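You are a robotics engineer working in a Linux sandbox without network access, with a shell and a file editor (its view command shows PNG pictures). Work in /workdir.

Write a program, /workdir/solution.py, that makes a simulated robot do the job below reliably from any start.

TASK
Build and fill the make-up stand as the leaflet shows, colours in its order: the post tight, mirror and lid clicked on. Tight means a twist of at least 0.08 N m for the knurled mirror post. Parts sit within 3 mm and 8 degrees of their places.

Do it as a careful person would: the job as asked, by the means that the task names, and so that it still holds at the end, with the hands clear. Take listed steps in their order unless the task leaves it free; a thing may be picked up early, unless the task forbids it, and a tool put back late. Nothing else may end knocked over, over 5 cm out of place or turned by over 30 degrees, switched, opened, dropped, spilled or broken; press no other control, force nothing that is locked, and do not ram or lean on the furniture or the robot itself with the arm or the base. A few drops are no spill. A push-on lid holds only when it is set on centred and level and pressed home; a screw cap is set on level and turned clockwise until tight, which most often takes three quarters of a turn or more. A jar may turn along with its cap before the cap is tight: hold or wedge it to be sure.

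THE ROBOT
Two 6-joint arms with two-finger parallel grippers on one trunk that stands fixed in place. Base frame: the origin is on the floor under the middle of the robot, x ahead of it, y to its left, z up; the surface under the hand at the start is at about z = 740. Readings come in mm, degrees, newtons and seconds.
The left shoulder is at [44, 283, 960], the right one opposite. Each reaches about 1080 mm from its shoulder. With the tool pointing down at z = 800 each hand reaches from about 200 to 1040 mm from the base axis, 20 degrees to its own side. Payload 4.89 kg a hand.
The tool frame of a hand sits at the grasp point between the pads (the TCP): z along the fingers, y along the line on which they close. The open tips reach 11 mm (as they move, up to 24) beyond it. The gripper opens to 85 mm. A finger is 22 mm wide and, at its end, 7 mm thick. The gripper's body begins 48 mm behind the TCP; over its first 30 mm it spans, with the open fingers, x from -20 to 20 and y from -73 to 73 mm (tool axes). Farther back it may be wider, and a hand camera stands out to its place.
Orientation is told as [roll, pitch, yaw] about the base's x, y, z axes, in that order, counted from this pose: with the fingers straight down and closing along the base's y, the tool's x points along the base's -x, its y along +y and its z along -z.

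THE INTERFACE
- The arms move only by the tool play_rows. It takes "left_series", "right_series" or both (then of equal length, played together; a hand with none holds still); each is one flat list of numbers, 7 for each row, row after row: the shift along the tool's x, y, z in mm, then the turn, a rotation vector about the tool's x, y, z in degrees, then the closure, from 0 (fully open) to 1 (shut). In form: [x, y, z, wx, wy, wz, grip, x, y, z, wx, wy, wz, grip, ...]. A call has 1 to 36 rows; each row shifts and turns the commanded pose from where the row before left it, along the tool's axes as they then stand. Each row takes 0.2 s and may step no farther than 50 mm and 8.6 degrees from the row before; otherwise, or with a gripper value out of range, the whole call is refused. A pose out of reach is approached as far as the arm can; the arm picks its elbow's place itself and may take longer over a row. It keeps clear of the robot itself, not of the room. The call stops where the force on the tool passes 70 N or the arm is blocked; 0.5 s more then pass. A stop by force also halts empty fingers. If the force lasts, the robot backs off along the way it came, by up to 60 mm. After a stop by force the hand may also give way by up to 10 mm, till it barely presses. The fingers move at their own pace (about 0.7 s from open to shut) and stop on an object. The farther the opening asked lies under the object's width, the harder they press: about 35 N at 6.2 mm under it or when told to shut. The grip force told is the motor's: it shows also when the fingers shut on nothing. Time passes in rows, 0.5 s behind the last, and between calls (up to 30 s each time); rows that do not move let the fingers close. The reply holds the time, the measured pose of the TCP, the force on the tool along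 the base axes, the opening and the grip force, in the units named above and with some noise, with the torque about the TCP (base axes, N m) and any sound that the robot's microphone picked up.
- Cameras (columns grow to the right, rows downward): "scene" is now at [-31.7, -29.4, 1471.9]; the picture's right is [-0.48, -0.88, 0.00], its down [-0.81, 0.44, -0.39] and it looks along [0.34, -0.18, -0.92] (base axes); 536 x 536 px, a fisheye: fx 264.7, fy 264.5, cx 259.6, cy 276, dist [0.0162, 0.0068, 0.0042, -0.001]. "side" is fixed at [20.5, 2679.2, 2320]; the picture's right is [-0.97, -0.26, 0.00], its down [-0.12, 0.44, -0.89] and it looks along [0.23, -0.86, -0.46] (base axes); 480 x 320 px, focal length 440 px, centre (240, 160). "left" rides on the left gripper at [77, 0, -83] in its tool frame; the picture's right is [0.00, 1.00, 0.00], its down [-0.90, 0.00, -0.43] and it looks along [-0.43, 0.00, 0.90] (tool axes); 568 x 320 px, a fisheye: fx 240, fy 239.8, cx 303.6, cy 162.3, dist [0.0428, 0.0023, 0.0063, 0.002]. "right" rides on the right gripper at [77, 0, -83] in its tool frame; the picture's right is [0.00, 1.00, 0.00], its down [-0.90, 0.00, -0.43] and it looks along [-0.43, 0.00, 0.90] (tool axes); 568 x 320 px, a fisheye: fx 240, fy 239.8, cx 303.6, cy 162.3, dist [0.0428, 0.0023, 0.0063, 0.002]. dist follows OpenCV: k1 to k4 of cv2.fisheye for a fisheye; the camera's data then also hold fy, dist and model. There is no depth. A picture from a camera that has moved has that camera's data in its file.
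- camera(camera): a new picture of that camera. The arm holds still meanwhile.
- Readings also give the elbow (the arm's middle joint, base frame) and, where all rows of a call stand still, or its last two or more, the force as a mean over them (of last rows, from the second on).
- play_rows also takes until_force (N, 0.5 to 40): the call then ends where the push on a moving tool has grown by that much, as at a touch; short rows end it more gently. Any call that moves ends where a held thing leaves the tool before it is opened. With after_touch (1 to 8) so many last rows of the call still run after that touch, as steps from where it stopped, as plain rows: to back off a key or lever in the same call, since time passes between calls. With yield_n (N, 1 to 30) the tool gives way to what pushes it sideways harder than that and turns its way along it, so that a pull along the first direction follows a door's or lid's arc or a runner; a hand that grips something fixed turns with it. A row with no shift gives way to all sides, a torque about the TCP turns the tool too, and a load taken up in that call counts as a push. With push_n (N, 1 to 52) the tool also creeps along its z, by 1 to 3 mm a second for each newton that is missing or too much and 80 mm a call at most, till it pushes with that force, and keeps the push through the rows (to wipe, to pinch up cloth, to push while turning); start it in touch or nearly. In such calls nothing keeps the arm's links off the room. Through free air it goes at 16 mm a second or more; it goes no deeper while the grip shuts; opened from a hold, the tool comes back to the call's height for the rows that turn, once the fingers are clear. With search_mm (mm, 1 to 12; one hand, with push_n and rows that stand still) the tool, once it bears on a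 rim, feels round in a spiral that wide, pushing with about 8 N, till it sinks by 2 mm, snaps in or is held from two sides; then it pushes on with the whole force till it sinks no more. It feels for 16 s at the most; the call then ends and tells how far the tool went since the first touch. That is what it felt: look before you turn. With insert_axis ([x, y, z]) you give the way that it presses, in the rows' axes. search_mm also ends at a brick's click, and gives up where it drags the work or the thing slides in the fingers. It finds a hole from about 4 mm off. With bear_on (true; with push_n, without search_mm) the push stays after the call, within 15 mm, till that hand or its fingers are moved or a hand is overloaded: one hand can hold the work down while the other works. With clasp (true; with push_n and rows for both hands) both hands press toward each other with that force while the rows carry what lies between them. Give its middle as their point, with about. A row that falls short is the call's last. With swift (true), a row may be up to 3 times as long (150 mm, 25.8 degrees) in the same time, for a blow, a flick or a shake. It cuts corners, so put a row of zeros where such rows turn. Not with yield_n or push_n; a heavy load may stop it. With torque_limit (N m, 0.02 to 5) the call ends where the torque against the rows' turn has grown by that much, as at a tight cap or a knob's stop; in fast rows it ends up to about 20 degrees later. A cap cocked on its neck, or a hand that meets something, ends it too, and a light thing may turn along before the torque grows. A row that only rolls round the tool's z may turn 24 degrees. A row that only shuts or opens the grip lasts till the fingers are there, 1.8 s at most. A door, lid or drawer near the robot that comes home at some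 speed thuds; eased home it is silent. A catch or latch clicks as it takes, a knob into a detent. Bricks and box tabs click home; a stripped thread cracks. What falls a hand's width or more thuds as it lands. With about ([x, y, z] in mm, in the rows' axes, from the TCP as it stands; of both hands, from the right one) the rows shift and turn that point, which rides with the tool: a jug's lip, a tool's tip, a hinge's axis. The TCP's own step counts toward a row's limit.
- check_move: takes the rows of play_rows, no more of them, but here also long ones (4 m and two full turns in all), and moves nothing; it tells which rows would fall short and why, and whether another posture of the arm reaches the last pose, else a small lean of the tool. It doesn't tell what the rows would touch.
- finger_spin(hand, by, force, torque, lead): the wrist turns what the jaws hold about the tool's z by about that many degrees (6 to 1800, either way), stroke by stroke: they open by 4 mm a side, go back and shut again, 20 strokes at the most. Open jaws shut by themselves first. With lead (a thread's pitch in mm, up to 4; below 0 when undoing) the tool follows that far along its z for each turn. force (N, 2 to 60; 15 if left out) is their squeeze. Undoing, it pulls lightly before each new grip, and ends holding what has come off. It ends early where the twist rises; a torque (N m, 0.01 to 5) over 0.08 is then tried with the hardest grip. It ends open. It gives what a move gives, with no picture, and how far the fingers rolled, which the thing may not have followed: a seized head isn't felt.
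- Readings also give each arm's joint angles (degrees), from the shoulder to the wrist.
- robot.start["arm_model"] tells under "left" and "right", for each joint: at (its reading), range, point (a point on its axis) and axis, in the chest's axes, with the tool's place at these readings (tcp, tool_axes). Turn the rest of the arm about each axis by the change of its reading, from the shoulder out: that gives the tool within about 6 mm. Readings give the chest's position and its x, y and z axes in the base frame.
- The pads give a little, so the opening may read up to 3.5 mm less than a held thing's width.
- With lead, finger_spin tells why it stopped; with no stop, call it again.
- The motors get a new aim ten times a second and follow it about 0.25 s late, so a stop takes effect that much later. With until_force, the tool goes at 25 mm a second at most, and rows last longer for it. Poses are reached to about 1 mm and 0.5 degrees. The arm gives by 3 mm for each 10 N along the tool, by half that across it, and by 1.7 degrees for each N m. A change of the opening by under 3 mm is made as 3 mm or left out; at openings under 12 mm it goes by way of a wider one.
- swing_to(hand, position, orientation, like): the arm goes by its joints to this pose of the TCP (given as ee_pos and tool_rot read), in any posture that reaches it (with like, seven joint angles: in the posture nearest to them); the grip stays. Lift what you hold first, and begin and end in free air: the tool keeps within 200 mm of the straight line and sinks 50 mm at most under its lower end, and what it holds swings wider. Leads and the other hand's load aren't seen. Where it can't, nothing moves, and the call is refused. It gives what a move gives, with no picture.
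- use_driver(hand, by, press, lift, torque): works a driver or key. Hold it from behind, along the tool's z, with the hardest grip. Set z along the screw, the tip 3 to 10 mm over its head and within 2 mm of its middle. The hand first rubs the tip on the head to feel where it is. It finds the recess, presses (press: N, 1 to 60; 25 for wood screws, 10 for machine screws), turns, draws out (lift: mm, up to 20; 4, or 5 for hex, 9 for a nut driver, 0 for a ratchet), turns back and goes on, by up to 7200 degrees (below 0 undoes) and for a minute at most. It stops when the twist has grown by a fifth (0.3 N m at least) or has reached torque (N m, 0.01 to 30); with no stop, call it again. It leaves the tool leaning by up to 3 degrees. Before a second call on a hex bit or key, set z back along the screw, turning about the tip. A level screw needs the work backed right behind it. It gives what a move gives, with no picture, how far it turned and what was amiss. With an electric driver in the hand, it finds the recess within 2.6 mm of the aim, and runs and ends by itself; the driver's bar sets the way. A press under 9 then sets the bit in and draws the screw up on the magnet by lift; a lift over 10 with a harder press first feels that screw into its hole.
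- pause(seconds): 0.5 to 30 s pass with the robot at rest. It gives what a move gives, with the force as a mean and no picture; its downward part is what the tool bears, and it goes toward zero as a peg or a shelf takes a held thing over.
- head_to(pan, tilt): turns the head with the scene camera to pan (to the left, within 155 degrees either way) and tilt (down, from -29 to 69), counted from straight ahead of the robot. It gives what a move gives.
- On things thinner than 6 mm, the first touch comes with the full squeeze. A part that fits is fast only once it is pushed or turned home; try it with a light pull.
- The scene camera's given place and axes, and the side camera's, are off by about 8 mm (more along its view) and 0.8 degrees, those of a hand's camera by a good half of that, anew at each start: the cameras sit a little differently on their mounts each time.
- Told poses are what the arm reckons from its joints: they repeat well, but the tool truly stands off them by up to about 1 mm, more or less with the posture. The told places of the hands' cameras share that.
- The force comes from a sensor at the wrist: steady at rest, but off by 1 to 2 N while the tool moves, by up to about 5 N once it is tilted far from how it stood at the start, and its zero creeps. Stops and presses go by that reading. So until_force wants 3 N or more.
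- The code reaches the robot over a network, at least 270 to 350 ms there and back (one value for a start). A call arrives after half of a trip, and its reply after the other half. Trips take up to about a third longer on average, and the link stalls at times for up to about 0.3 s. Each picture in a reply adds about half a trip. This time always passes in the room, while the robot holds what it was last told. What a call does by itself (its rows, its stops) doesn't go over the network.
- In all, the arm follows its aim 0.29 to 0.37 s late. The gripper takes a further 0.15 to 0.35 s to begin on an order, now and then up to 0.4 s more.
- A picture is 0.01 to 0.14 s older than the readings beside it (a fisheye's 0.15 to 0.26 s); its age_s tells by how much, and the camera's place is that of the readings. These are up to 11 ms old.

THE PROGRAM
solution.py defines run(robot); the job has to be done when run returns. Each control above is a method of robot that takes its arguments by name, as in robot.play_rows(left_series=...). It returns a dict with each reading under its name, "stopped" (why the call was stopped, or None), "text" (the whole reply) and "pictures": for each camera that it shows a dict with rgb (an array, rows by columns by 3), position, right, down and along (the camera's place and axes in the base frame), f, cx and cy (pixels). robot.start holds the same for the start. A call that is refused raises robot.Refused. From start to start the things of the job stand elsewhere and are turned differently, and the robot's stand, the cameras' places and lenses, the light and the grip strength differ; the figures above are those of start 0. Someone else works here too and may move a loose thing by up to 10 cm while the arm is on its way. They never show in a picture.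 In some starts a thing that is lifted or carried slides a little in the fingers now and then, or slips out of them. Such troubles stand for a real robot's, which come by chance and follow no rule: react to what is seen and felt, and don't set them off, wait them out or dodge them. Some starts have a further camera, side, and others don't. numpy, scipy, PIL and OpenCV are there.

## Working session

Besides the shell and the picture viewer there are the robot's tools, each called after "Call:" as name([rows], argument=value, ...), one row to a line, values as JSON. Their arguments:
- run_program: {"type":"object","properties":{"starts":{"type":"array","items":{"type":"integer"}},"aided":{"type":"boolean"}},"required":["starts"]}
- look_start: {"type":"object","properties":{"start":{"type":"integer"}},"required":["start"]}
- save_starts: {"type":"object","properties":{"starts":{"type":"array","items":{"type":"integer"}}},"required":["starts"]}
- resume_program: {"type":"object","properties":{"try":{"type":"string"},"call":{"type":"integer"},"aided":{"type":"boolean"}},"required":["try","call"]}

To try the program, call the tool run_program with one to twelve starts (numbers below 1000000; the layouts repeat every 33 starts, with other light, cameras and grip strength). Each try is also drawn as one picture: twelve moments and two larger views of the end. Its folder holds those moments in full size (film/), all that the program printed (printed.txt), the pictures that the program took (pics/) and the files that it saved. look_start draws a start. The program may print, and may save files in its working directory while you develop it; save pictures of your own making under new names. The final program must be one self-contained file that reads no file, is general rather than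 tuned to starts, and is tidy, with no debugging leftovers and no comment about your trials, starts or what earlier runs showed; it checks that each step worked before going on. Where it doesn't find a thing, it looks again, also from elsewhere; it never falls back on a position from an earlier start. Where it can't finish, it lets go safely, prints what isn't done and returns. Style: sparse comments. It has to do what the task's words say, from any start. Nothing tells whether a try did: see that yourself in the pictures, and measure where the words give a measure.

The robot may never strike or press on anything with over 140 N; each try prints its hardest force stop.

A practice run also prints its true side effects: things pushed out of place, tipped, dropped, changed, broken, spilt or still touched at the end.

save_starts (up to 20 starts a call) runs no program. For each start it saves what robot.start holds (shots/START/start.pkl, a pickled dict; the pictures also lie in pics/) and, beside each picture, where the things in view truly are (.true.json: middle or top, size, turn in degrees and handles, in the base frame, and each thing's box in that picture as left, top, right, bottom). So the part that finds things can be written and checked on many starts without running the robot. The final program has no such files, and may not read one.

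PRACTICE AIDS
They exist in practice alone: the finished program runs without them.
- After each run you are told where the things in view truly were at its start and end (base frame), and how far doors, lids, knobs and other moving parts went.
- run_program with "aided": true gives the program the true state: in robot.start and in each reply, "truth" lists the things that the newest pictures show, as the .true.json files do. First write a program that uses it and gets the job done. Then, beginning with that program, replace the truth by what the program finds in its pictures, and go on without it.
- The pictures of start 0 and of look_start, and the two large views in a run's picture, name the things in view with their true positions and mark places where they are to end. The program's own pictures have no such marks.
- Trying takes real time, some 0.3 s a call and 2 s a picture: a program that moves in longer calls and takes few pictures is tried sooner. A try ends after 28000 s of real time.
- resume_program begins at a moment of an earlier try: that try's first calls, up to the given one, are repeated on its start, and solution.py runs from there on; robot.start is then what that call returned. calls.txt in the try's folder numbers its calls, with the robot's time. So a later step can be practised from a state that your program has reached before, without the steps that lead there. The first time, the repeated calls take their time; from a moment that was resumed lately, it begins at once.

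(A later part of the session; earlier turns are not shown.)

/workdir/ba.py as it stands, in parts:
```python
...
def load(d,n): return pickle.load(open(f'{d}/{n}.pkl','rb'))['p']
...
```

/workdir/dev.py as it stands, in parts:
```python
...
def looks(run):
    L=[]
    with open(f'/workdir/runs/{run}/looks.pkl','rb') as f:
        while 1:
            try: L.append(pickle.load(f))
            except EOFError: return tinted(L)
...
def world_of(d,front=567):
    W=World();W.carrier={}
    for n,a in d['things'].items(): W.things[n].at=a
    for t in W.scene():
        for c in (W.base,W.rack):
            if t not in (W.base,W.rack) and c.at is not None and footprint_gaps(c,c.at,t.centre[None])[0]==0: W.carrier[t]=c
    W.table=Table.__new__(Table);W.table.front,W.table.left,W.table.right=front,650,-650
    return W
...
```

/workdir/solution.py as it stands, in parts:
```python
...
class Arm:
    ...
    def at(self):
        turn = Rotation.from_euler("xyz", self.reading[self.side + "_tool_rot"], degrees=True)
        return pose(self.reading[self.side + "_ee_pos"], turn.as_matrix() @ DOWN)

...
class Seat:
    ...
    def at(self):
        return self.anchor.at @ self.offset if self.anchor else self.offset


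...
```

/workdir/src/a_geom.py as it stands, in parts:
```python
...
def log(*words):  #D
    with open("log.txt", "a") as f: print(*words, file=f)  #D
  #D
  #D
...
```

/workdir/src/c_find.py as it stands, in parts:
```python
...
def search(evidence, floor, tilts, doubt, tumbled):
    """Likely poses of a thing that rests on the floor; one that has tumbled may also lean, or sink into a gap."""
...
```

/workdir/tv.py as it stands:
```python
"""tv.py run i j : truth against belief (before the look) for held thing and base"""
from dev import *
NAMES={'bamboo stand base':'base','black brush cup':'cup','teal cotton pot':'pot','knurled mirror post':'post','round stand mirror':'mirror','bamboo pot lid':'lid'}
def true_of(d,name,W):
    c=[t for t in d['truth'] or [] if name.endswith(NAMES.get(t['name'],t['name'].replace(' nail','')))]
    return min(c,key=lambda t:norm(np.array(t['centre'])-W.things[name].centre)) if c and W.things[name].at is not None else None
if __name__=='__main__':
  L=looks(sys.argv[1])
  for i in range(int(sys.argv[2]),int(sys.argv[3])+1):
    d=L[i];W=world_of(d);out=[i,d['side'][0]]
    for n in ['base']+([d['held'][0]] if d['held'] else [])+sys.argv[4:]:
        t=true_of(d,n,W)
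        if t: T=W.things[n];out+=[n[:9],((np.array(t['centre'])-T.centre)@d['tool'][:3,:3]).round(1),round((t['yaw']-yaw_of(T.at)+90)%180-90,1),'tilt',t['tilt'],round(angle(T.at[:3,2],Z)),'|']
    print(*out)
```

View /tmp/m.png

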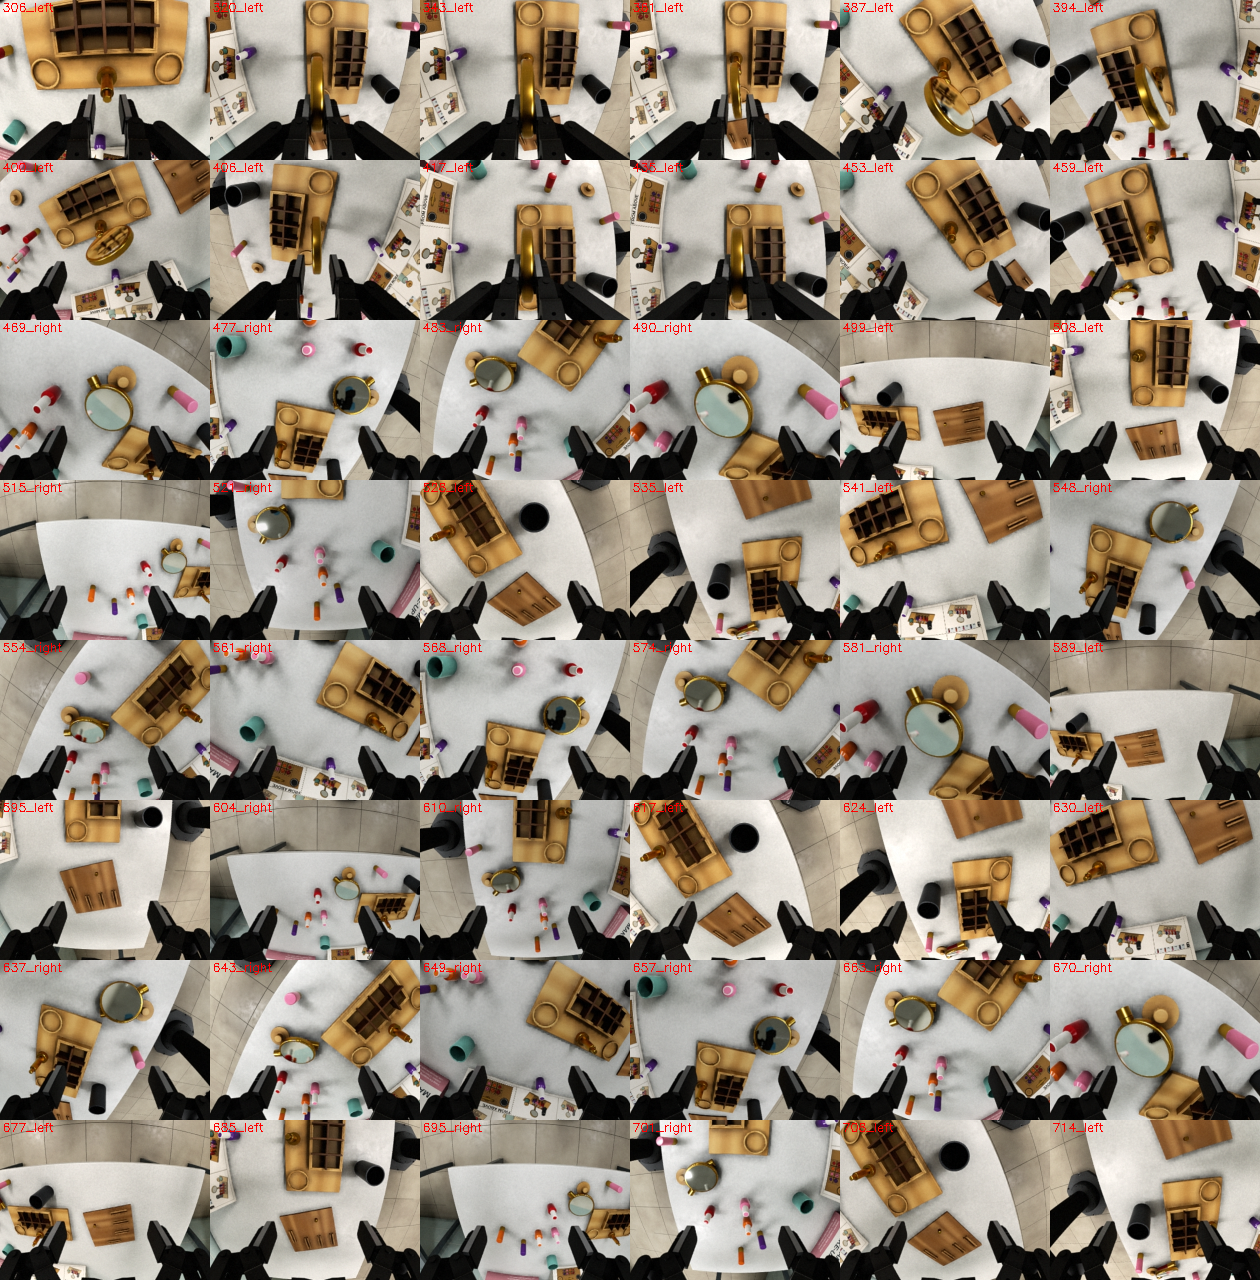

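```bash
cd /workdir; cat > strip2.py <<'E'
import sys,glob,cv2,numpy as np,json
d='runs/'+sys.argv[1];T=[]
for i in sys.argv[2:]:
    f=glob.glob(f'{d}/pics/{int(i):03d}_*.png')[0];im=cv2.imread(f)[:,90:516];cv2.putText(im,f.split('/')[-1][:-4],(2,14),0,.5,(0,0,255),1);T.append(im)
while len(T)%3: T.append(0*T[0])
cv2.imwrite('/tmp/m.png',np.vstack([np.hstack(T[i:i+3]) for i in range(0,len(T),3)]))
E
python - <<'E'
import glob,json,numpy as np
n=lambda f:int(f.split('/')[-1].split('_')[0])
for f in sorted(glob.glob('/workdir/runs/040_start306/pics/*.json'),key=n):
    if 300<=n(f)<=470 or 710<n(f)<860:
        j=json.load(open(f));print(f.split('/')[-1][:-5],np.round(j['position']).astype(int),end='; ')
print(j.keys())
E
awk '$2>900 && $2<1330' runs/040_start306/calls.txt | awk '{printf "%s:%s%s ", $1, int($2), ($4=="camera"?"C":($4=="play_rows"?"":$4))}'
```

```text
306_left [768  59 940]; 312_left [717 272 978]; 320_left [ 842  -23 1042]; 323_left [ 842  -23 1026]; 343_left [ 840  -23 1041]; 346_left [ 840  -23 1024]; 361_left [ 840  -22 1050]; 384_left [ 843  137 1046]; 387_left [ 792  -10 1013]; 390_left [ 761  104 1013]; 394_left [ 867  155 1013]; 397_left [ 789   -5 1062]; 400_left [ 758  109 1063]; 403_left [ 865  160 1062]; 406_left [ 834  174 1042]; 414_left [ 842   36 1066]; 417_left [ 843   34 1051]; 432_left [ 843   35 1069]; 435_left [ 843   36 1052]; 450_left [ 844   35 1061]; 453_left [ 800  -26 1014]; 456_left [ 771   89 1014]; 459_left [ 878  138 1013]; 466_right [ 708 -239  947]; 469_right [ 603 -186  947]; 711_left [ 623  219 1013]; 714_left [ 725  280 1014]; 719_left [ 847  101 1014]; 722_left [ 799  208 1013]; 725_left [ 897  274 1014]; 730_right [ 730 -160 1013]; 733_right [ 620 -117 1013]; 736_right [ 644   -2 1014]; 739_right [ 902 -167 1013]; 742_right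 [ 798 -113 1014]; 745_right [ 833    0 1013]; 750_left [ 647 -150  923]; 759_right [ 793  -68 1130]; 769_right [842 -63 989]; 772_right [843 -63 972]; 787_right [843 -63 995]; 792_left [588 156 945]; 800_left [773 202 946]; 803_left [770 202 928]; 811_left [771 202 960]; 819_right [ 886 -225  891]; 827_right [736 -77 892]; 830_right [737 -77 876]; 837_right [737 -77 906]; 842_right [ 585 -177  894]; 845_right [ 664 -231 1012]; 848_right [ 556 -182 1012]; 851_right [ 586  -68 1013]; 854_right [ 664 -232  906]; 859_right [ 556 -183  907]; dict_keys(['position', 'right', 'down', 'along', 'f', 'cx', 'cy', 'fy', 'dist', 'model', 'age_s'])
261:900 262:901 263:901C 264:906 265:913 266:915 267:916 268:917 269:917C 270:919 271:922 272:924 273:926 274:931 275:932 276:933C 277:937 278:938 279:938C 280:941 281:942 282:943 283:946 284:964 285:965 286:967 287:968 288:970 289:971 290:972 291:974 292:975 293:977 294:979 295:980 296:982 297:983 298:983C 299:987 300:988 301:988C 302:991 303:992 304:996 305:998 306:999 307:1001 308:1002 309:1003 310:1005 311:1006 312:1008 313:1010 314:1012 315:1013 316:1014C 317:1015 318:1017 319:1021 320:1023 321:1024 322:1025 323:1027 324:1028 325:1030 326:1031 327:1032 328:1034 329:1035 330:1036 331:1038 332:1039 333:1041 334:1044 335:1046 336:1054 337:1055 338:1056C 339:1064 340:1065 341:1065C 342:1070 343:1071 344:1071C 345:1075 346:1077 347:1077C 348:1092 349:1093 350:1093C 351:1098 352:1099 353:1099C 354:1103 355:1105 356:1105C 357:1115 358:1116 359:1116C 360:1118 361:1121 362:1123 363:1125 364:1133 365:1134 366:1134C 367:1139 368:1140 369:1140C 370:1144 371:1145 372:1151 373:1152 374:1154 375:1155 376:1156 377:1158 378:1159 379:1161 380:1163 381:1165 382:1166 383:1167 384:1168C 385:1172 386:1173 387:1174C 388:1177 389:1184 390:1186 391:1187 392:1188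 393:1190 394:1191 395:1192 396:1194 397:1196 398:1198 399:1200 400:1201 401:1201C 402:1205 403:1206 404:1206C 405:1211 406:1212 407:1212C 408:1217 409:1218 410:1218C 411:1230 412:1231 413:1233 414:1236 415:1242 416:1244 417:1244C 418:1248 419:1250 420:1250C 421:1254 422:1255 423:1256C 424:1268 425:1275 426:1276 427:1276C 428:1281 429:1282 430:1282C 431:1287 432:1288 433:1288C 434:1295 435:1302 436:1303 437:1303C 438:1307 439:1309 440:1309C 441:1313 442:1314 443:1315C 444:1327 445:1328 446:1329 
```

```bash
cd /workdir; python strip2.py 040_start306 323 346 361 384 387 390 394 414 417 435 450 459; grep -n "def push_home" -A26 solution.py; grep -n "def click" -A10 solution.py; grep -n "    def find" -B32 -A36 solution.py | sed -n 1,75p
```

```text
1874:    def push_home(self, arm, thing):
1875-        """Presses on a part's top with the shut fingers, which can push harder than they can hold."""
1876-        self.watch(arm, thing)
1877-        top = pose(apply(thing.at, thing.shape.high * Z), arm.aim[:3, :3]) @ pose(-tip_reach(0) * Z)
1878-        arm.go(shifted(top, 22 * Z), step=8)
1879-        arm.grip(0)
1880-        self.touch_down(arm, top)
1881-        fast = self.click(arm, 14)
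1882-        arm.back_off(30)
1883-        if not fast:
1884-            raise Trouble(f"the {thing.name} does not click on")
1885-
1886-    def screw(self, arm):
1887-        arm.held = None
1888-        for _ in range(3):
1889-            arm.call("finger_spin", hand=arm.side, by=1300, force=20, torque=TWIST, lead=PITCH)
1890-            if "torque asked for" in arm.reading["text"]:
1891-                return
1892-        raise Trouble("the post does not get tight")
1893-
1894-
1895-# ---------------------------------------------------------------- the job
1896-
1897-class Job(Worker):
1898-    def __init__(self, robot):
1899-        super().__init__(robot)
1900-        self.seats, self.rack_home = {}, None
1865:    def click(self, arm, steps):
1866-        """Presses down, a little harder with each step, and tells whether a snap was heard."""
1867-        for _ in range(steps):
1868-            arm.go(shifted(arm.aim, -2 * Z), step=1)
1869-            if "snap" in arm.heard or arm.force[2] > 42:
1870-                break
1871-        arm.go(shifted(arm.aim, (arm.at - arm.aim)[2, 3] * Z), step=2)
1872-        return "snap" in arm.heard
1873-
1874-    def push_home(self, arm, thing):
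1875-        """Presses on a part's top with the shut fingers, which can push harder than they can hold."""
1562-        """Pictures of a spot from three sides."""
1563-        arm = arm or self.holder() or self.arms[int(spot[1] < 0)]
1564-        arm.opening, views = arm.opening if arm.held else 85, []
1565-        for yaw in (80, 0, -80):
1566-            tool = tool_pose((*spot[:2], height), yaw + yaw_of(np.c_[spot - arm.shoulder]))
1567-            for rise in (0, 25, 50, 80, 120):
1568-                with contextlib.suppress(NoWay):
1569-                    arm.move(arm.within_reach(shifted(tool, 15 * tool[:3, 0] + rise * Z)), least=8)
1570-                    views.append(arm.look())
1571-                    break
1572-        return views
1573-
1574-    def calibrate(self, arm):
1575-        """Measures how the arm's camera sits on its mount, from close views of the base."""
1576-        base = self.world.base
1577-        for _ in range(3):
1578-            views = self.look_round(base.centre, 865, arm)
1579-            if views and max(self.track(view, base) for view in views[::-1][:1] + views[:1]) < MOVED:
1580-                self.world.calibrate(views, (4, 3, 2, 2))
1581-                return
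1582-
1583-    def overviews(self, thing):
1584-        """Pictures in which to search for a thing: round where it was last seen, of the whole table, round the base."""
1585-        world = self.world
1586-        if thing.last_seen is not None:
1587-            yield self.look_round(thing.last_seen, 930), (thing.last_seen, 300)
1588-        if not self.holder():
1589-            yield self.survey(), None
1590-        for x, y in itertools.product((-130, 130), (-90, 90)) if world.base.at is not None else ():
1591-            spot = apply(world.base.at, (x, y, 0))
1592-            yield self.look_round(spot, 930), (spot, 300)
1593-
1594:    def find(self, thing, guesses=()):
1595-        """Searches for a thing, and checks each likely place from close by."""
1596-        world, ruled_out, best = self.world, [], (FOUND, None)
1597-        loose = thing not in (world.base, world.rack)
1598-        if loose and thing.at is not None:
1599-            world.lose(thing)
1600-        elif thing.at is not None:
1601-            thing.last_seen = thing.centre
1602-        for views, near in self.overviews(thing):
1603-            if loose and near:
1604-                self.review_carriers(views, near[0])
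1605-            for _ in range(3):
1606-                if not views or world.locate(thing, views, near, loose, guesses, ruled_out) < FOUND / 2:
1607-                    break
1608-                ruled_out.append(thing.centre)
1609-                close = self.look_round(thing.centre, thing.centre[2] + thing.shape.size + 35) or views
1610-                rating = world.locate(thing, close, (thing.centre, 90), loose, guesses)
1611-                if rating > SURE:
1612-                    world.attach(thing)
1613-                    return self.review_parts(views if near else close, thing.centre, thing)
1614-                best = max(best, (rating, thing.at), key=lambda pair: pair[0])
1615-            if loose:
1616-                thing.at = None
1617-        if best[1] is None:
1618-            raise Missing(f"the {thing.name} can't be found")
1619-        world.put(thing, best[1])
1620-
1621-    def review_carriers(self, views, spot):
1622-        for carrier in self.world.base, self.world.rack:
1623-            if norm((carrier.centre - spot)[:2]) < 130 + carrier.shape.size and self.world.refine(carrier, views) < FOUND:
1624-                self.find(carrier)
1625-
1626-    def review_parts(self, views, spot, *known):
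1627-        """Notes what has been knocked out of place round a spot."""
1628-        world = self.world
1629-        for thing in filter(is_round, world.scene(*known, *(arm.held for arm in self.arms))):
1630-            if norm(thing.centre - spot) < 250 and world.colour_score(thing, views) < -0.2:
```

View /tmp/m.png

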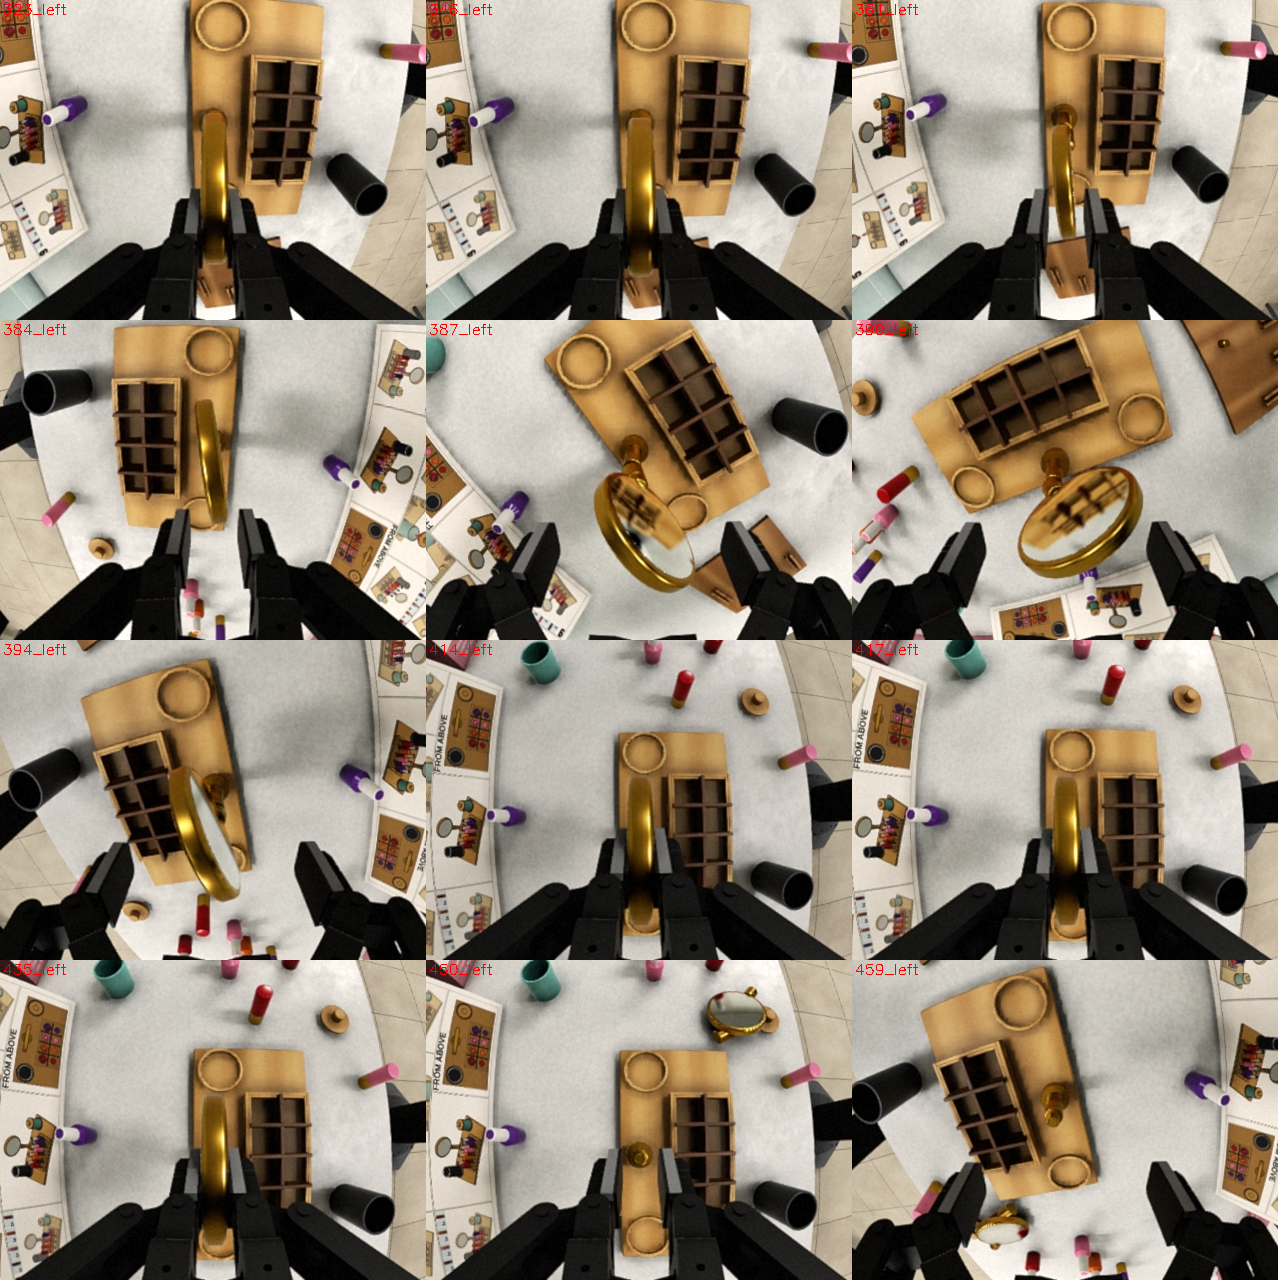

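```bash
cd /workdir; python - <<'E'
import glob,cv2,numpy as np,json
T=[]
for i in (306,361,384,387,390,394,397,400,403,406,453,459):
    f=glob.glob(f'runs/040_start306/pics/{i:03d}_*.png')[0];j=json.load(open(f[:-3]+'json'));d=np.array([846,53,825])-np.array(j['position']);x,y,z=(d@np.array(j[k]) for k in ('right','down','along'))
    th=np.arctan2(np.hypot(x,y),z);r=np.hypot(x,y);u,w=int(j['cx']+j['f']*th*x/r),int(j['cy']+j['f']*th*y/r)
    im=cv2.copyMakeBorder(cv2.imread(f),80,80,80,80,0)[w+40:w+120,u+40:u+120];im=cv2.resize(im,(320,320),interpolation=cv2.INTER_CUBIC);cv2.putText(im,str(i),(4,14),0,.5,(255,0,0),1);T.append(im)
cv2.imwrite('/tmp/m.png',np.vstack([np.hstack(T[i:i+4]) for i in range(0,12,4)]))
E
grep -n '"post":\|"mirror":' -A3 solution.py | cut -c1-170; grep -h "press\|lowered\|snap\|TROUBLE\|^place mirror\|in hand" runs/036_start2053/log.txt | awk '/place mirror/{p=1} p&&c++<45' | cut -c1-150
```

```text
268:    "post": Shape(rod("brass", 16, (0, 12)), rod("brass", 8.3, (12, 61)), rod("brass", 5, (61, 73))),
269:    "mirror": Shape(rod("brass", 9, (0, 19)), box("brass", 45, 5.7, (17, 107), 1), box("glass", 42, 5.8, (20, 104), 1, True)),
270-    "cup": Shape(rod("black", 23.9, (0, 85)), rod("cut", 22, (3, 120))),
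271-    "pot": Shape(rod("teal", 24, (0, 55)), rod("cut", 22.3, (3, 90))),
272-    "lid": Shape(rod("bamboo", 21, (0, 5.5)), rod("bamboo", 24.2, (5.5, 10)), rod("bamboo", 8.7, (10, 24.8)))}
--
573:RESTS = {"base": (0,), "rack": (0,), "divider": (0, 90, -90, 180), "post": (98, 0), "mirror": (0, 87, -87),
574-         "cup": (0, 90, 180), "pot": (0, 90, 180), "lid": (0, 180, 135), "polish": (0, 90), "lipstick": (0, 90, 180)}
575-
576-
--
834:               "mirror": standing(55, -30, 90, 8)}
835-
836-
837-class World:
--
1309:    "post": grasps(17, [(0, 0, 42)], (0, 15, 30, 49, 60, 75, 98, 120), (10, 6, 3, 1))
1310-    + grasps(32, [(0, 0, 6)], LOW_PITCHES, (8, 3), cost=3) + end_to_end(73),
1311:    "mirror": grasps(12, [(0, 0, 88)], (0, 15, 30, 45), (9,)) + grasps(12, [(0, 0, 62)], range(30, 136, 15), (-17, -27), cost=3)
1312-    + grasps(18, [(0, 0, 6)], (0, 20), (7, 4), (X, -X), Y, 2)
1313-    + [grasp for x, y, _ in (rot(30 * Z).T, rot(-30 * Z).T)
1314-       for grasp in grasps(18, [(0, 0, 6)], (0, 20, 60), (3,), (x, -x), y, 6)],
--
1339:    return AROUND[::{"base": 24, "rack": 24, "divider": 12, "mirror": 12}.get(kind(thing), 1)]
1340-
1341-
1342-class Seat:
place mirror left 2.2 yaw -58 [859.77 -16.08 816.5 ]
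  in hand 0.78 slide 0.0 swing 0 unslid 0.78 0.41 [ 0.05  0.3  -0.04] [0.11 0.03 0.06]
  in hand 0.82 slide 0.0 swing 0 unslid 0.82 0.41 [-0.   -0.06 -0.04] [ 0.08  0.01 -0.03]
  lowered [-3.18 -0.3  -8.43]
  press [857.1 -12.8 918.1] [0.  0.7 3.7]
  press [857.2 -12.8 918. ] [-0.1  1.   6.9]
  press [857.2 -12.7 918. ] [-0.7  1.  10.3]
  press [857.3 -12.7 917.9] [-0.6  1.1 13.2]
  press [857.4 -12.7 917.9] [-0.8  1.  16.1]
  press [857.6 -12.9 917.8] [-1.2  1.  19.1]
  press [857.7 -13.  917.7] [-2.   1.4 20.4]
TROUBLE the mirror does not click on
place mirror left 1.8 yaw -58 [858.79 -14.89 816.5 ]
  in hand 0.79 slide 0.0 swing 0 unslid 0.79 0.41 [ 0.    0.07 -0.11] [0.05 0.01 0.  ]
  in hand 0.83 slide 0.0 swing 0 unslid 0.83 0.41 [ 0.02 -0.11 -0.06] [ 0.03  0.01 -0.05]
  lowered [ -2.22  -0.14 -10.52]
  press [858.1 -13.4 918.1] [-0.5  1.1  2.8]
  press [858.1 -13.4 918. ] [-0.8  1.2  5.8]
  press [858.  -13.4 917.9] [-1.1  1.5  9.1]
  press [858.3 -13.4 917.9] [-3.1  1.8 13. ]
  press [858.  -13.3 917.8] [-1.8  1.7 15.4]
  press [858.1 -13.3 917.8] [-2.6  1.9 18.8]
  press [858.  -13.3 917.7] [-2.3  1.5 20.2]
  lowered [-1.17  0.19 -0.37]
  press [856.4 -10.2 947.2] [0.5 0.8 2.9]
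  press [856.4 -10.2 947.2] [0.3 0.8 6.2]
  press [856.4 -10.1 947.1] [-0.1  1.   9.1]
  press [856.3 -10.  947. ] [-0.2  0.9 12.4]
  press [856.3 -10.  947. ] [-0.1  0.9 14. ]
  press [856.4  -9.9 946.9] [-0.4  0.9 17.1]
  press [856.5  -9.6 946.4] [-0.5  1.8 20.2]
   left 1676.3 [856.3 -10.  946. ] [-0.9  1.3 22.2] 0.0 ['heard: snap']
  press [856.3 -10.  946. ] [-0.9  1.3 22.2]
  in hand 0.53 slide 24.0 swing 0 unslid 0.37 0.34 [ 0.01  0.33 23.76] [0.01 0.01 0.  ]
  in hand 0.74 slide 0.0 swing 0 unslid 0.74 0.39 [-0.1   0.53 -0.1 ] [ 0.02 -0.05  0.  ]
  in hand 0.59 slide 0.0 swing 0 unslid 0.59 0.38 [-0.18 -0.02 -0.29] [-0.02 -0.06  0.  ]
  lowered [-0.14  0.39 -0.34]
  in hand 0.74 slide 0.0 swing 0 unslid 0.74 0.47 [-0.2   0.6  -0.11] [-0.01  0.04  0.  ]
  in hand 0.65 slide 0.0 swing 0 unslid 0.65 0.43 [0.2  0.22 0.4 ] [-0.01 -0.02 -0.  ]
  lowered [-0.09  0.57  0.09]
  in hand 0.84 slide 0.0 swing 0 unslid 0.84 0.66 [-0.17  0.28 -0.13] [-0.01 -0.03  0.01]
  in hand 0.86 slide 0.0 swing 0 unslid 0.86 0.67 [-0.18 -0.18 -0.23] [ 0.   -0.03 -0.  ]
  lowered [-0.33 -0.89 -1.49]
  press [ 905.1 -117.7  842.2] [-0.6  0.8  2.7]
  press [ 905.2 -117.7  842. ] [-1.4  0.4  5.6]
```

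View /tmp/m.png

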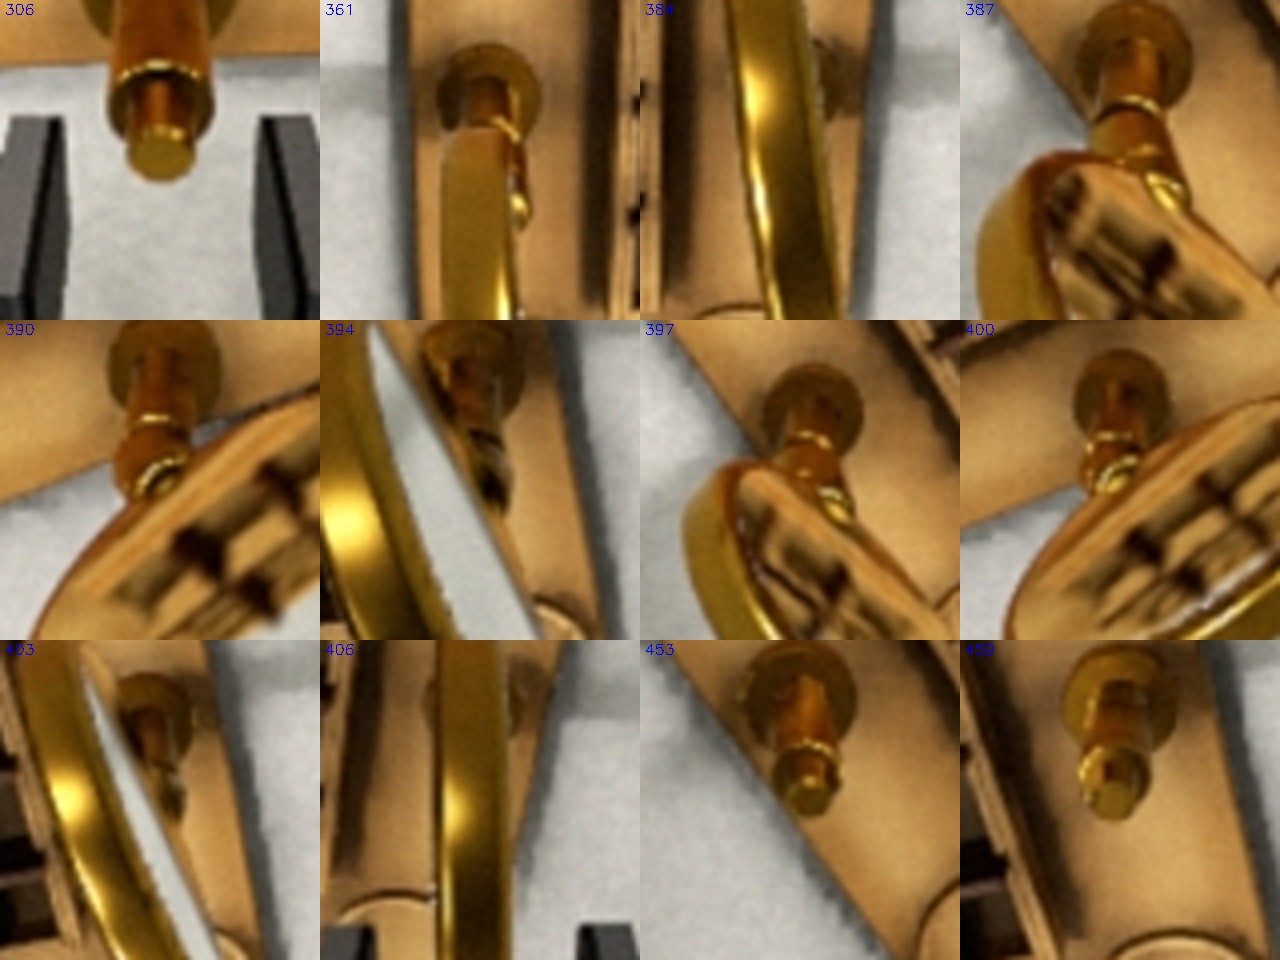

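```bash
cd /workdir; cat > mstat.py <<'E'
import re,glob,sys,numpy as np
for run in sys.argv[1:]:
  for f in sorted(glob.glob(f'runs/{run}_*/log.txt')):
    out=[];on=False;tilt=''
    for l in open(f):
        if l.startswith('pick mirror'): out.append('PICK t'+re.search(r'tilt (\d+)',l)[1])
        if l.startswith('place'): on=l.startswith('place mirror') and '816' in l; P=[]
        if l.startswith('pick'): on=False
        if not on: continue
        v=lambda k=0:np.array(re.findall(r'\[([-\d. e]+)\]',l)[k].split(),float)
        if l.startswith('place'): out.append('|')
        elif l.startswith('  in hand') and ('slide 0.0 swing 0 ' not in l): out.append('S'+'/'.join(re.search(r'slide (\S+) swing (\S+)',l).groups()))
        elif l.startswith('  lowered'): a=v();out.append(f'h{np.sign(-a[2])*np.hypot(a[0],a[2]):.1f}');P=[]
        elif 'felt' in l or 'search' in l or 'spiral' in l: out.append('search')
        elif l.startswith('  press'):
            P.append((v(0),v(1)))
            if out[-1].startswith('p'): out.pop()
            out.append(f'p{len(P)}:{P[-1][1][2]:.0f}N,dz{P[-1][0][2]-P[0][0][2]:.1f},side{np.hypot(*P[-1][1][:2]):.0f}')
        elif 'snap' in l: out.insert(-1,'SNAP')
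        elif l.startswith('TROUBLE'): out.append('X')
    print(f[5:-8].replace('_start',' '),*out)
E
python mstat.py 021 028 036 | cut -c1-210
```

```text
021 110 PICK t0 | h9.1 SNAP p6:20N,dz-3.5,side6
021 113 PICK t0 | h9.0 SNAP p5:21N,dz-2.1,side5
021 114 PICK t15 | h-0.8 SNAP p7:23N,dz-1.1,side2
021 116 PICK t15 | h-1.1 p7:20N,dz-2.0,side2 h0.7 SNAP p7:21N,dz-1.3,side0
021 117 PICK t0 | h-0.6 SNAP p7:21N,dz-1.6,side4
021 118 PICK t0 | h8.9 SNAP p5:22N,dz-1.1,side0
021 119 PICK t0 | h-0.8 SNAP p7:23N,dz-1.0,side4
021 120 PICK t15 | S6.0/0 | h-6.7 SNAP p7:23N,dz-1.5,side3
021 121 PICK t0 | h-0.8 SNAP p7:21N,dz-1.7,side2
021 122 PICK t30 | h9.6 SNAP p5:21N,dz-1.2,side4
021 123 PICK t0 | h-0.7 SNAP p7:21N,dz-1.4,side2
021 124 PICK t0 | h8.7 p7:20N,dz-2.2,side2 h-1.1 SNAP p7:22N,dz-1.7,side2
028 165 PICK t30 | h8.9 SNAP p5:24N,dz-0.6,side6
028 167 PICK t0 | h-1.0 p7:20N,dz-2.7,side1 X | h-3.6 SNAP p7:19N,dz-3.7,side2
028 168 PICK t0 | S3.0/0 h-1.0 SNAP p7:22N,dz-1.1,side2
028 171 PICK t0 | h-0.9 SNAP p7:21N,dz-1.4,side3
028 172 PICK t15 | h8.8 SNAP p5:21N,dz-1.6,side6
028 175 PICK t15 | h9.0 SNAP p5:22N,dz-1.1,side7
028 178 PICK t15 | h-0.9 p7:19N,dz-2.4,side1 X | h-3.4 p7:19N,dz-2.2,side1 h1.4 SNAP p8:23N,dz-1.3,side2
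028 181 PICK t30 | h-0.9 SNAP p7:21N,dz-1.2,side4
028 182 PICK t15 | h-0.7 p7:19N,dz-3.0,side1 X | h-3.6 p7:19N,dz-2.8,side1 h1.1 SNAP p7:22N,dz-1.4,side2
028 183 PICK t0 | h-1.0 SNAP p7:22N,dz-1.2,side2
036 168 PICK t0 | h-1.0 SNAP p7:22N,dz-1.3,side3
036 2030 PICK t15 | h9.3 SNAP p5:23N,dz-1.1,side6
036 2031 PICK t0 | h-0.7 SNAP p7:24N,dz-1.2,side3
036 2047 PICK t0 | h-1.3 SNAP p7:24N,dz-1.3,side6
036 2051 PICK t0 | h-0.9 SNAP p6:21N,dz-1.1,side2
036 2053 PICK t15 | h9.0 p7:20N,dz-0.4,side2 X | h10.8 p7:20N,dz-0.4,side3 h1.2 SNAP p8:22N,dz-1.2,side2
036 2087 PICK t0 | h9.4 SNAP p4:21N,dz-1.0,side5
036 2100 PICK t15 | h-0.6 SNAP p7:23N,dz-1.4,side3
036 2108 PICK t0 | S6.0/0 | h-7.0 p7:23N,dz-0.4,side2 X | h-6.9 SNAP p7:22N,dz-1.3,side3
036 2115 PICK t0 | h-0.8 SNAP p7:23N,dz-1.6,side2
```

```bash
cd /workdir; export OMP_NUM_THREADS=1; cat > mtr.py <<'E'
from tv import *
for run in sys.argv[1:]:
  for dn in sorted(glob.glob(f'runs/{run}*')):
    L=looks(dn[5:]);out=[]
    for i,d in enumerate(L):
        t=[t for t in d['truth'] if 'stand mirror' in t['name']]
        if t and d['held'] and d['held'][0]=='mirror':
            W=world_of(d);T=W.things['mirror'];e=(np.array(t[0]['centre'])-T.centre)@T.at[:3,:3]
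            out.append(f"{i}:{e.round(1)} tilt {t[0].get('tilt')}")
    print(dn[5:],sum(any('stand mirror' in t['name'] for t in d['truth']) for d in L),len(L),*out)
print(t0:=[t for d in L for t in d['truth'] if 'stand mirror' in t['name']][:1])
E
python mtr.py 036 2>&1 | cut -c1-330; for f in runs/036_start2053 runs/036_start2030 runs/036_start2087 runs/028_start175; do awk '/^place mirror/{p=1} /^pick cup|^pick pot/{p=0} p' $f/log.txt | grep -A1 "lowered" | grep -v "^--\|press" | cut -c1-330; done; grep -n "def bear_down" -A14 solution.py; grep -n "def locate_in_hand" -A32 solution.py
```

```text
036_start168 31 126
036_start2030 0 121
036_start2031 6 120
036_start2047 21 117
036_start2051 47 104
036_start2053 0 150
036_start2087 72 158 105:[0.8 0.  0.2] tilt 0 106:[ 0.8 -0.6  0.2] tilt 0
036_start2100 39 156
036_start2108 0 116
036_start2115 0 119
[]
  lowered [-3.18 -0.3  -8.43]
   left 1600.4 [857.2 -12.8 918.2] [0.3 0.6 0.7] 11.8 ['the left tool went since the first touch: [0.5, -0.4, -9.6]', 'stopped in row 2 (left hand): it sank and bears again, or is held from two sides; the commanded pose is now the measured one']
  lowered [ -2.22  -0.14 -10.52]
   left 1639.7 [858.2 -13.5 918.2] [0.1 0.9 0.2] 11.8 ['the left tool went since the first touch: [2.2, -2.3, -11.7]', 'stopped in row 2 (left hand): it sank and bears again, or is held from two sides; the commanded pose is now the measured one']
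  lowered [-1.17  0.19 -0.37]
  lowered [-1.98 -0.14 -9.09]
   left 1189.3 [906.7 139.6 917.7] [-3.5  5.5  7.6] 12.0 ['the left tool went since the first touch: [-0.4, 0.0, -0.7]']
  lowered [ 0.02 -0.31 -9.42]
   left 1558.7 [814.  142.8 917.6] [0.4 3.8 8.1] 11.9 ['the left tool went since the first touch: [0.3, -1.0, -1.2]']
  lowered [-2.81  0.   -8.54]
   left 1492.5 [846.  -46.7 917. ] [-4.6 -0.7  7.3] 12.0 ['the left tool went since the first touch: [-0.8, 0.1, -0.9]']
1150:    def bear_down(self, tools, **options):
1151-        self.play(tools, insert_axis=(-Z @ self.aim[:3, :3]).tolist(), **options)
1152-
1153-    def settle(self, tool):
1154-        """Goes to a pose nearby, and makes up for what the hand falls short of it."""
1155-        for target in range(3):
1156-            miss = (tool - self.at)[:3, 3]
1157-            if target and norm(miss * (1, 1, 0.6)) < 0.5 or self.go(
1158-                    shifted(self.aim, 0.7 * miss) if target else tool, step=2, until_force=7):
1159-                return
1160-
1161-    def follow(self, tools, wary=0):
1162-        """Runs through poses in free air; so near to the last one, it goes slowly and stops at a touch."""
1163-        def miss():
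1164-            return norm((self.at - tools[-1])[:3, 3])
976:    def locate_in_hand(self, thing, view):
977-        """Finds how a held thing has slid and swung between the pads."""
978-        tool, before, rated = view.hand.at, thing.at, []
979-        pads = tool @ pose(12 * Z)
980-        if kind(thing) == "divider":
981-            return fit([view], self.scene(), [([thing], pads, (0.1, 1.5, 0.1, 0.1, 0.1, 0.3))], (3, 2))
982-        sinking = [unit(down * (1, 0, 1)) for down in (-pads[2, :3], -(thing.taken_from @ inv(before) @ pads)[2, :3])]
983-        slide, way, swing = (a.ravel() for a in np.meshgrid(np.arange(-9, 31, 1.5), (0, 1), np.arange(-75, 76, 3)))
984-        poses = pads @ pose(slide[:, None] * np.array(sinking)[way], rot(swing[:, None] * Y)) @ inv(pads) @ before
985-        evidence = self.evidence(thing, [view])
986-        doubt = 0.002 * (np.abs(slide) + np.abs(swing)) + 0.07 * (swing != 0) + 0.06 * (slide < 0)
987-        scores = evidence.score(poses) - doubt
988-        chosen = [*np.flatnonzero((swing == 0) & (way == 0) & (slide % 3 == 0)), *np.argsort(-scores)[:30:3]]
989-        for i in chosen:
990-            thing.at = poses[i]
991-            fit([view], self.scene(), [([thing], pads, IN_HAND)], (3, 2))
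992-            edges = support([view], self.scene(), [thing])
993-            rated.append((edges + 0.2 * scores[i] - doubt[i] + 0.05 * (slide[i] == swing[i] == 0), thing.at, i))
994-        _, thing.at, i = max(rated, key=lambda entry: entry[0])
995-
996-    def calibrate(self, views, reaches):
997-        mounts = list({id(view.mount): view.mount for view in views}.values())
998-        fit(views, self.scene(), [self.freedom(t) for t in self.scene(*self.carrier)], reaches, mounts)
999-
1000-    def read_leaflet(self, views):
1001-        """Reads the colour order of both rows off the leaflet's plan, and notes where the leaflet stands."""
1002-        places = np.stack(np.meshgrid(np.arange(930, 1200, 6), np.arange(-500, 400, 6), TABLE), -1).reshape(-1, 3)
1003-        poses = pose(places, rot(-90 * Z) @ rot(60 * X))
1004-        marks = [(x, y, 0) for x in (-56, -30, 0, 30, 56) for y in (20, 47, 74)]
1005-        marks += [(x, y, 0) for x in (-70, 70) for y in (25, 47, 70)] + [(x, y, 0) for x in (-40, 0, 40) for y in (6, 88)]
1006-        marks, brown, count = apply(poses, marks), 0, 0.5
1007-        for view in views:
1008-            u, v = view.cells(marks)
```

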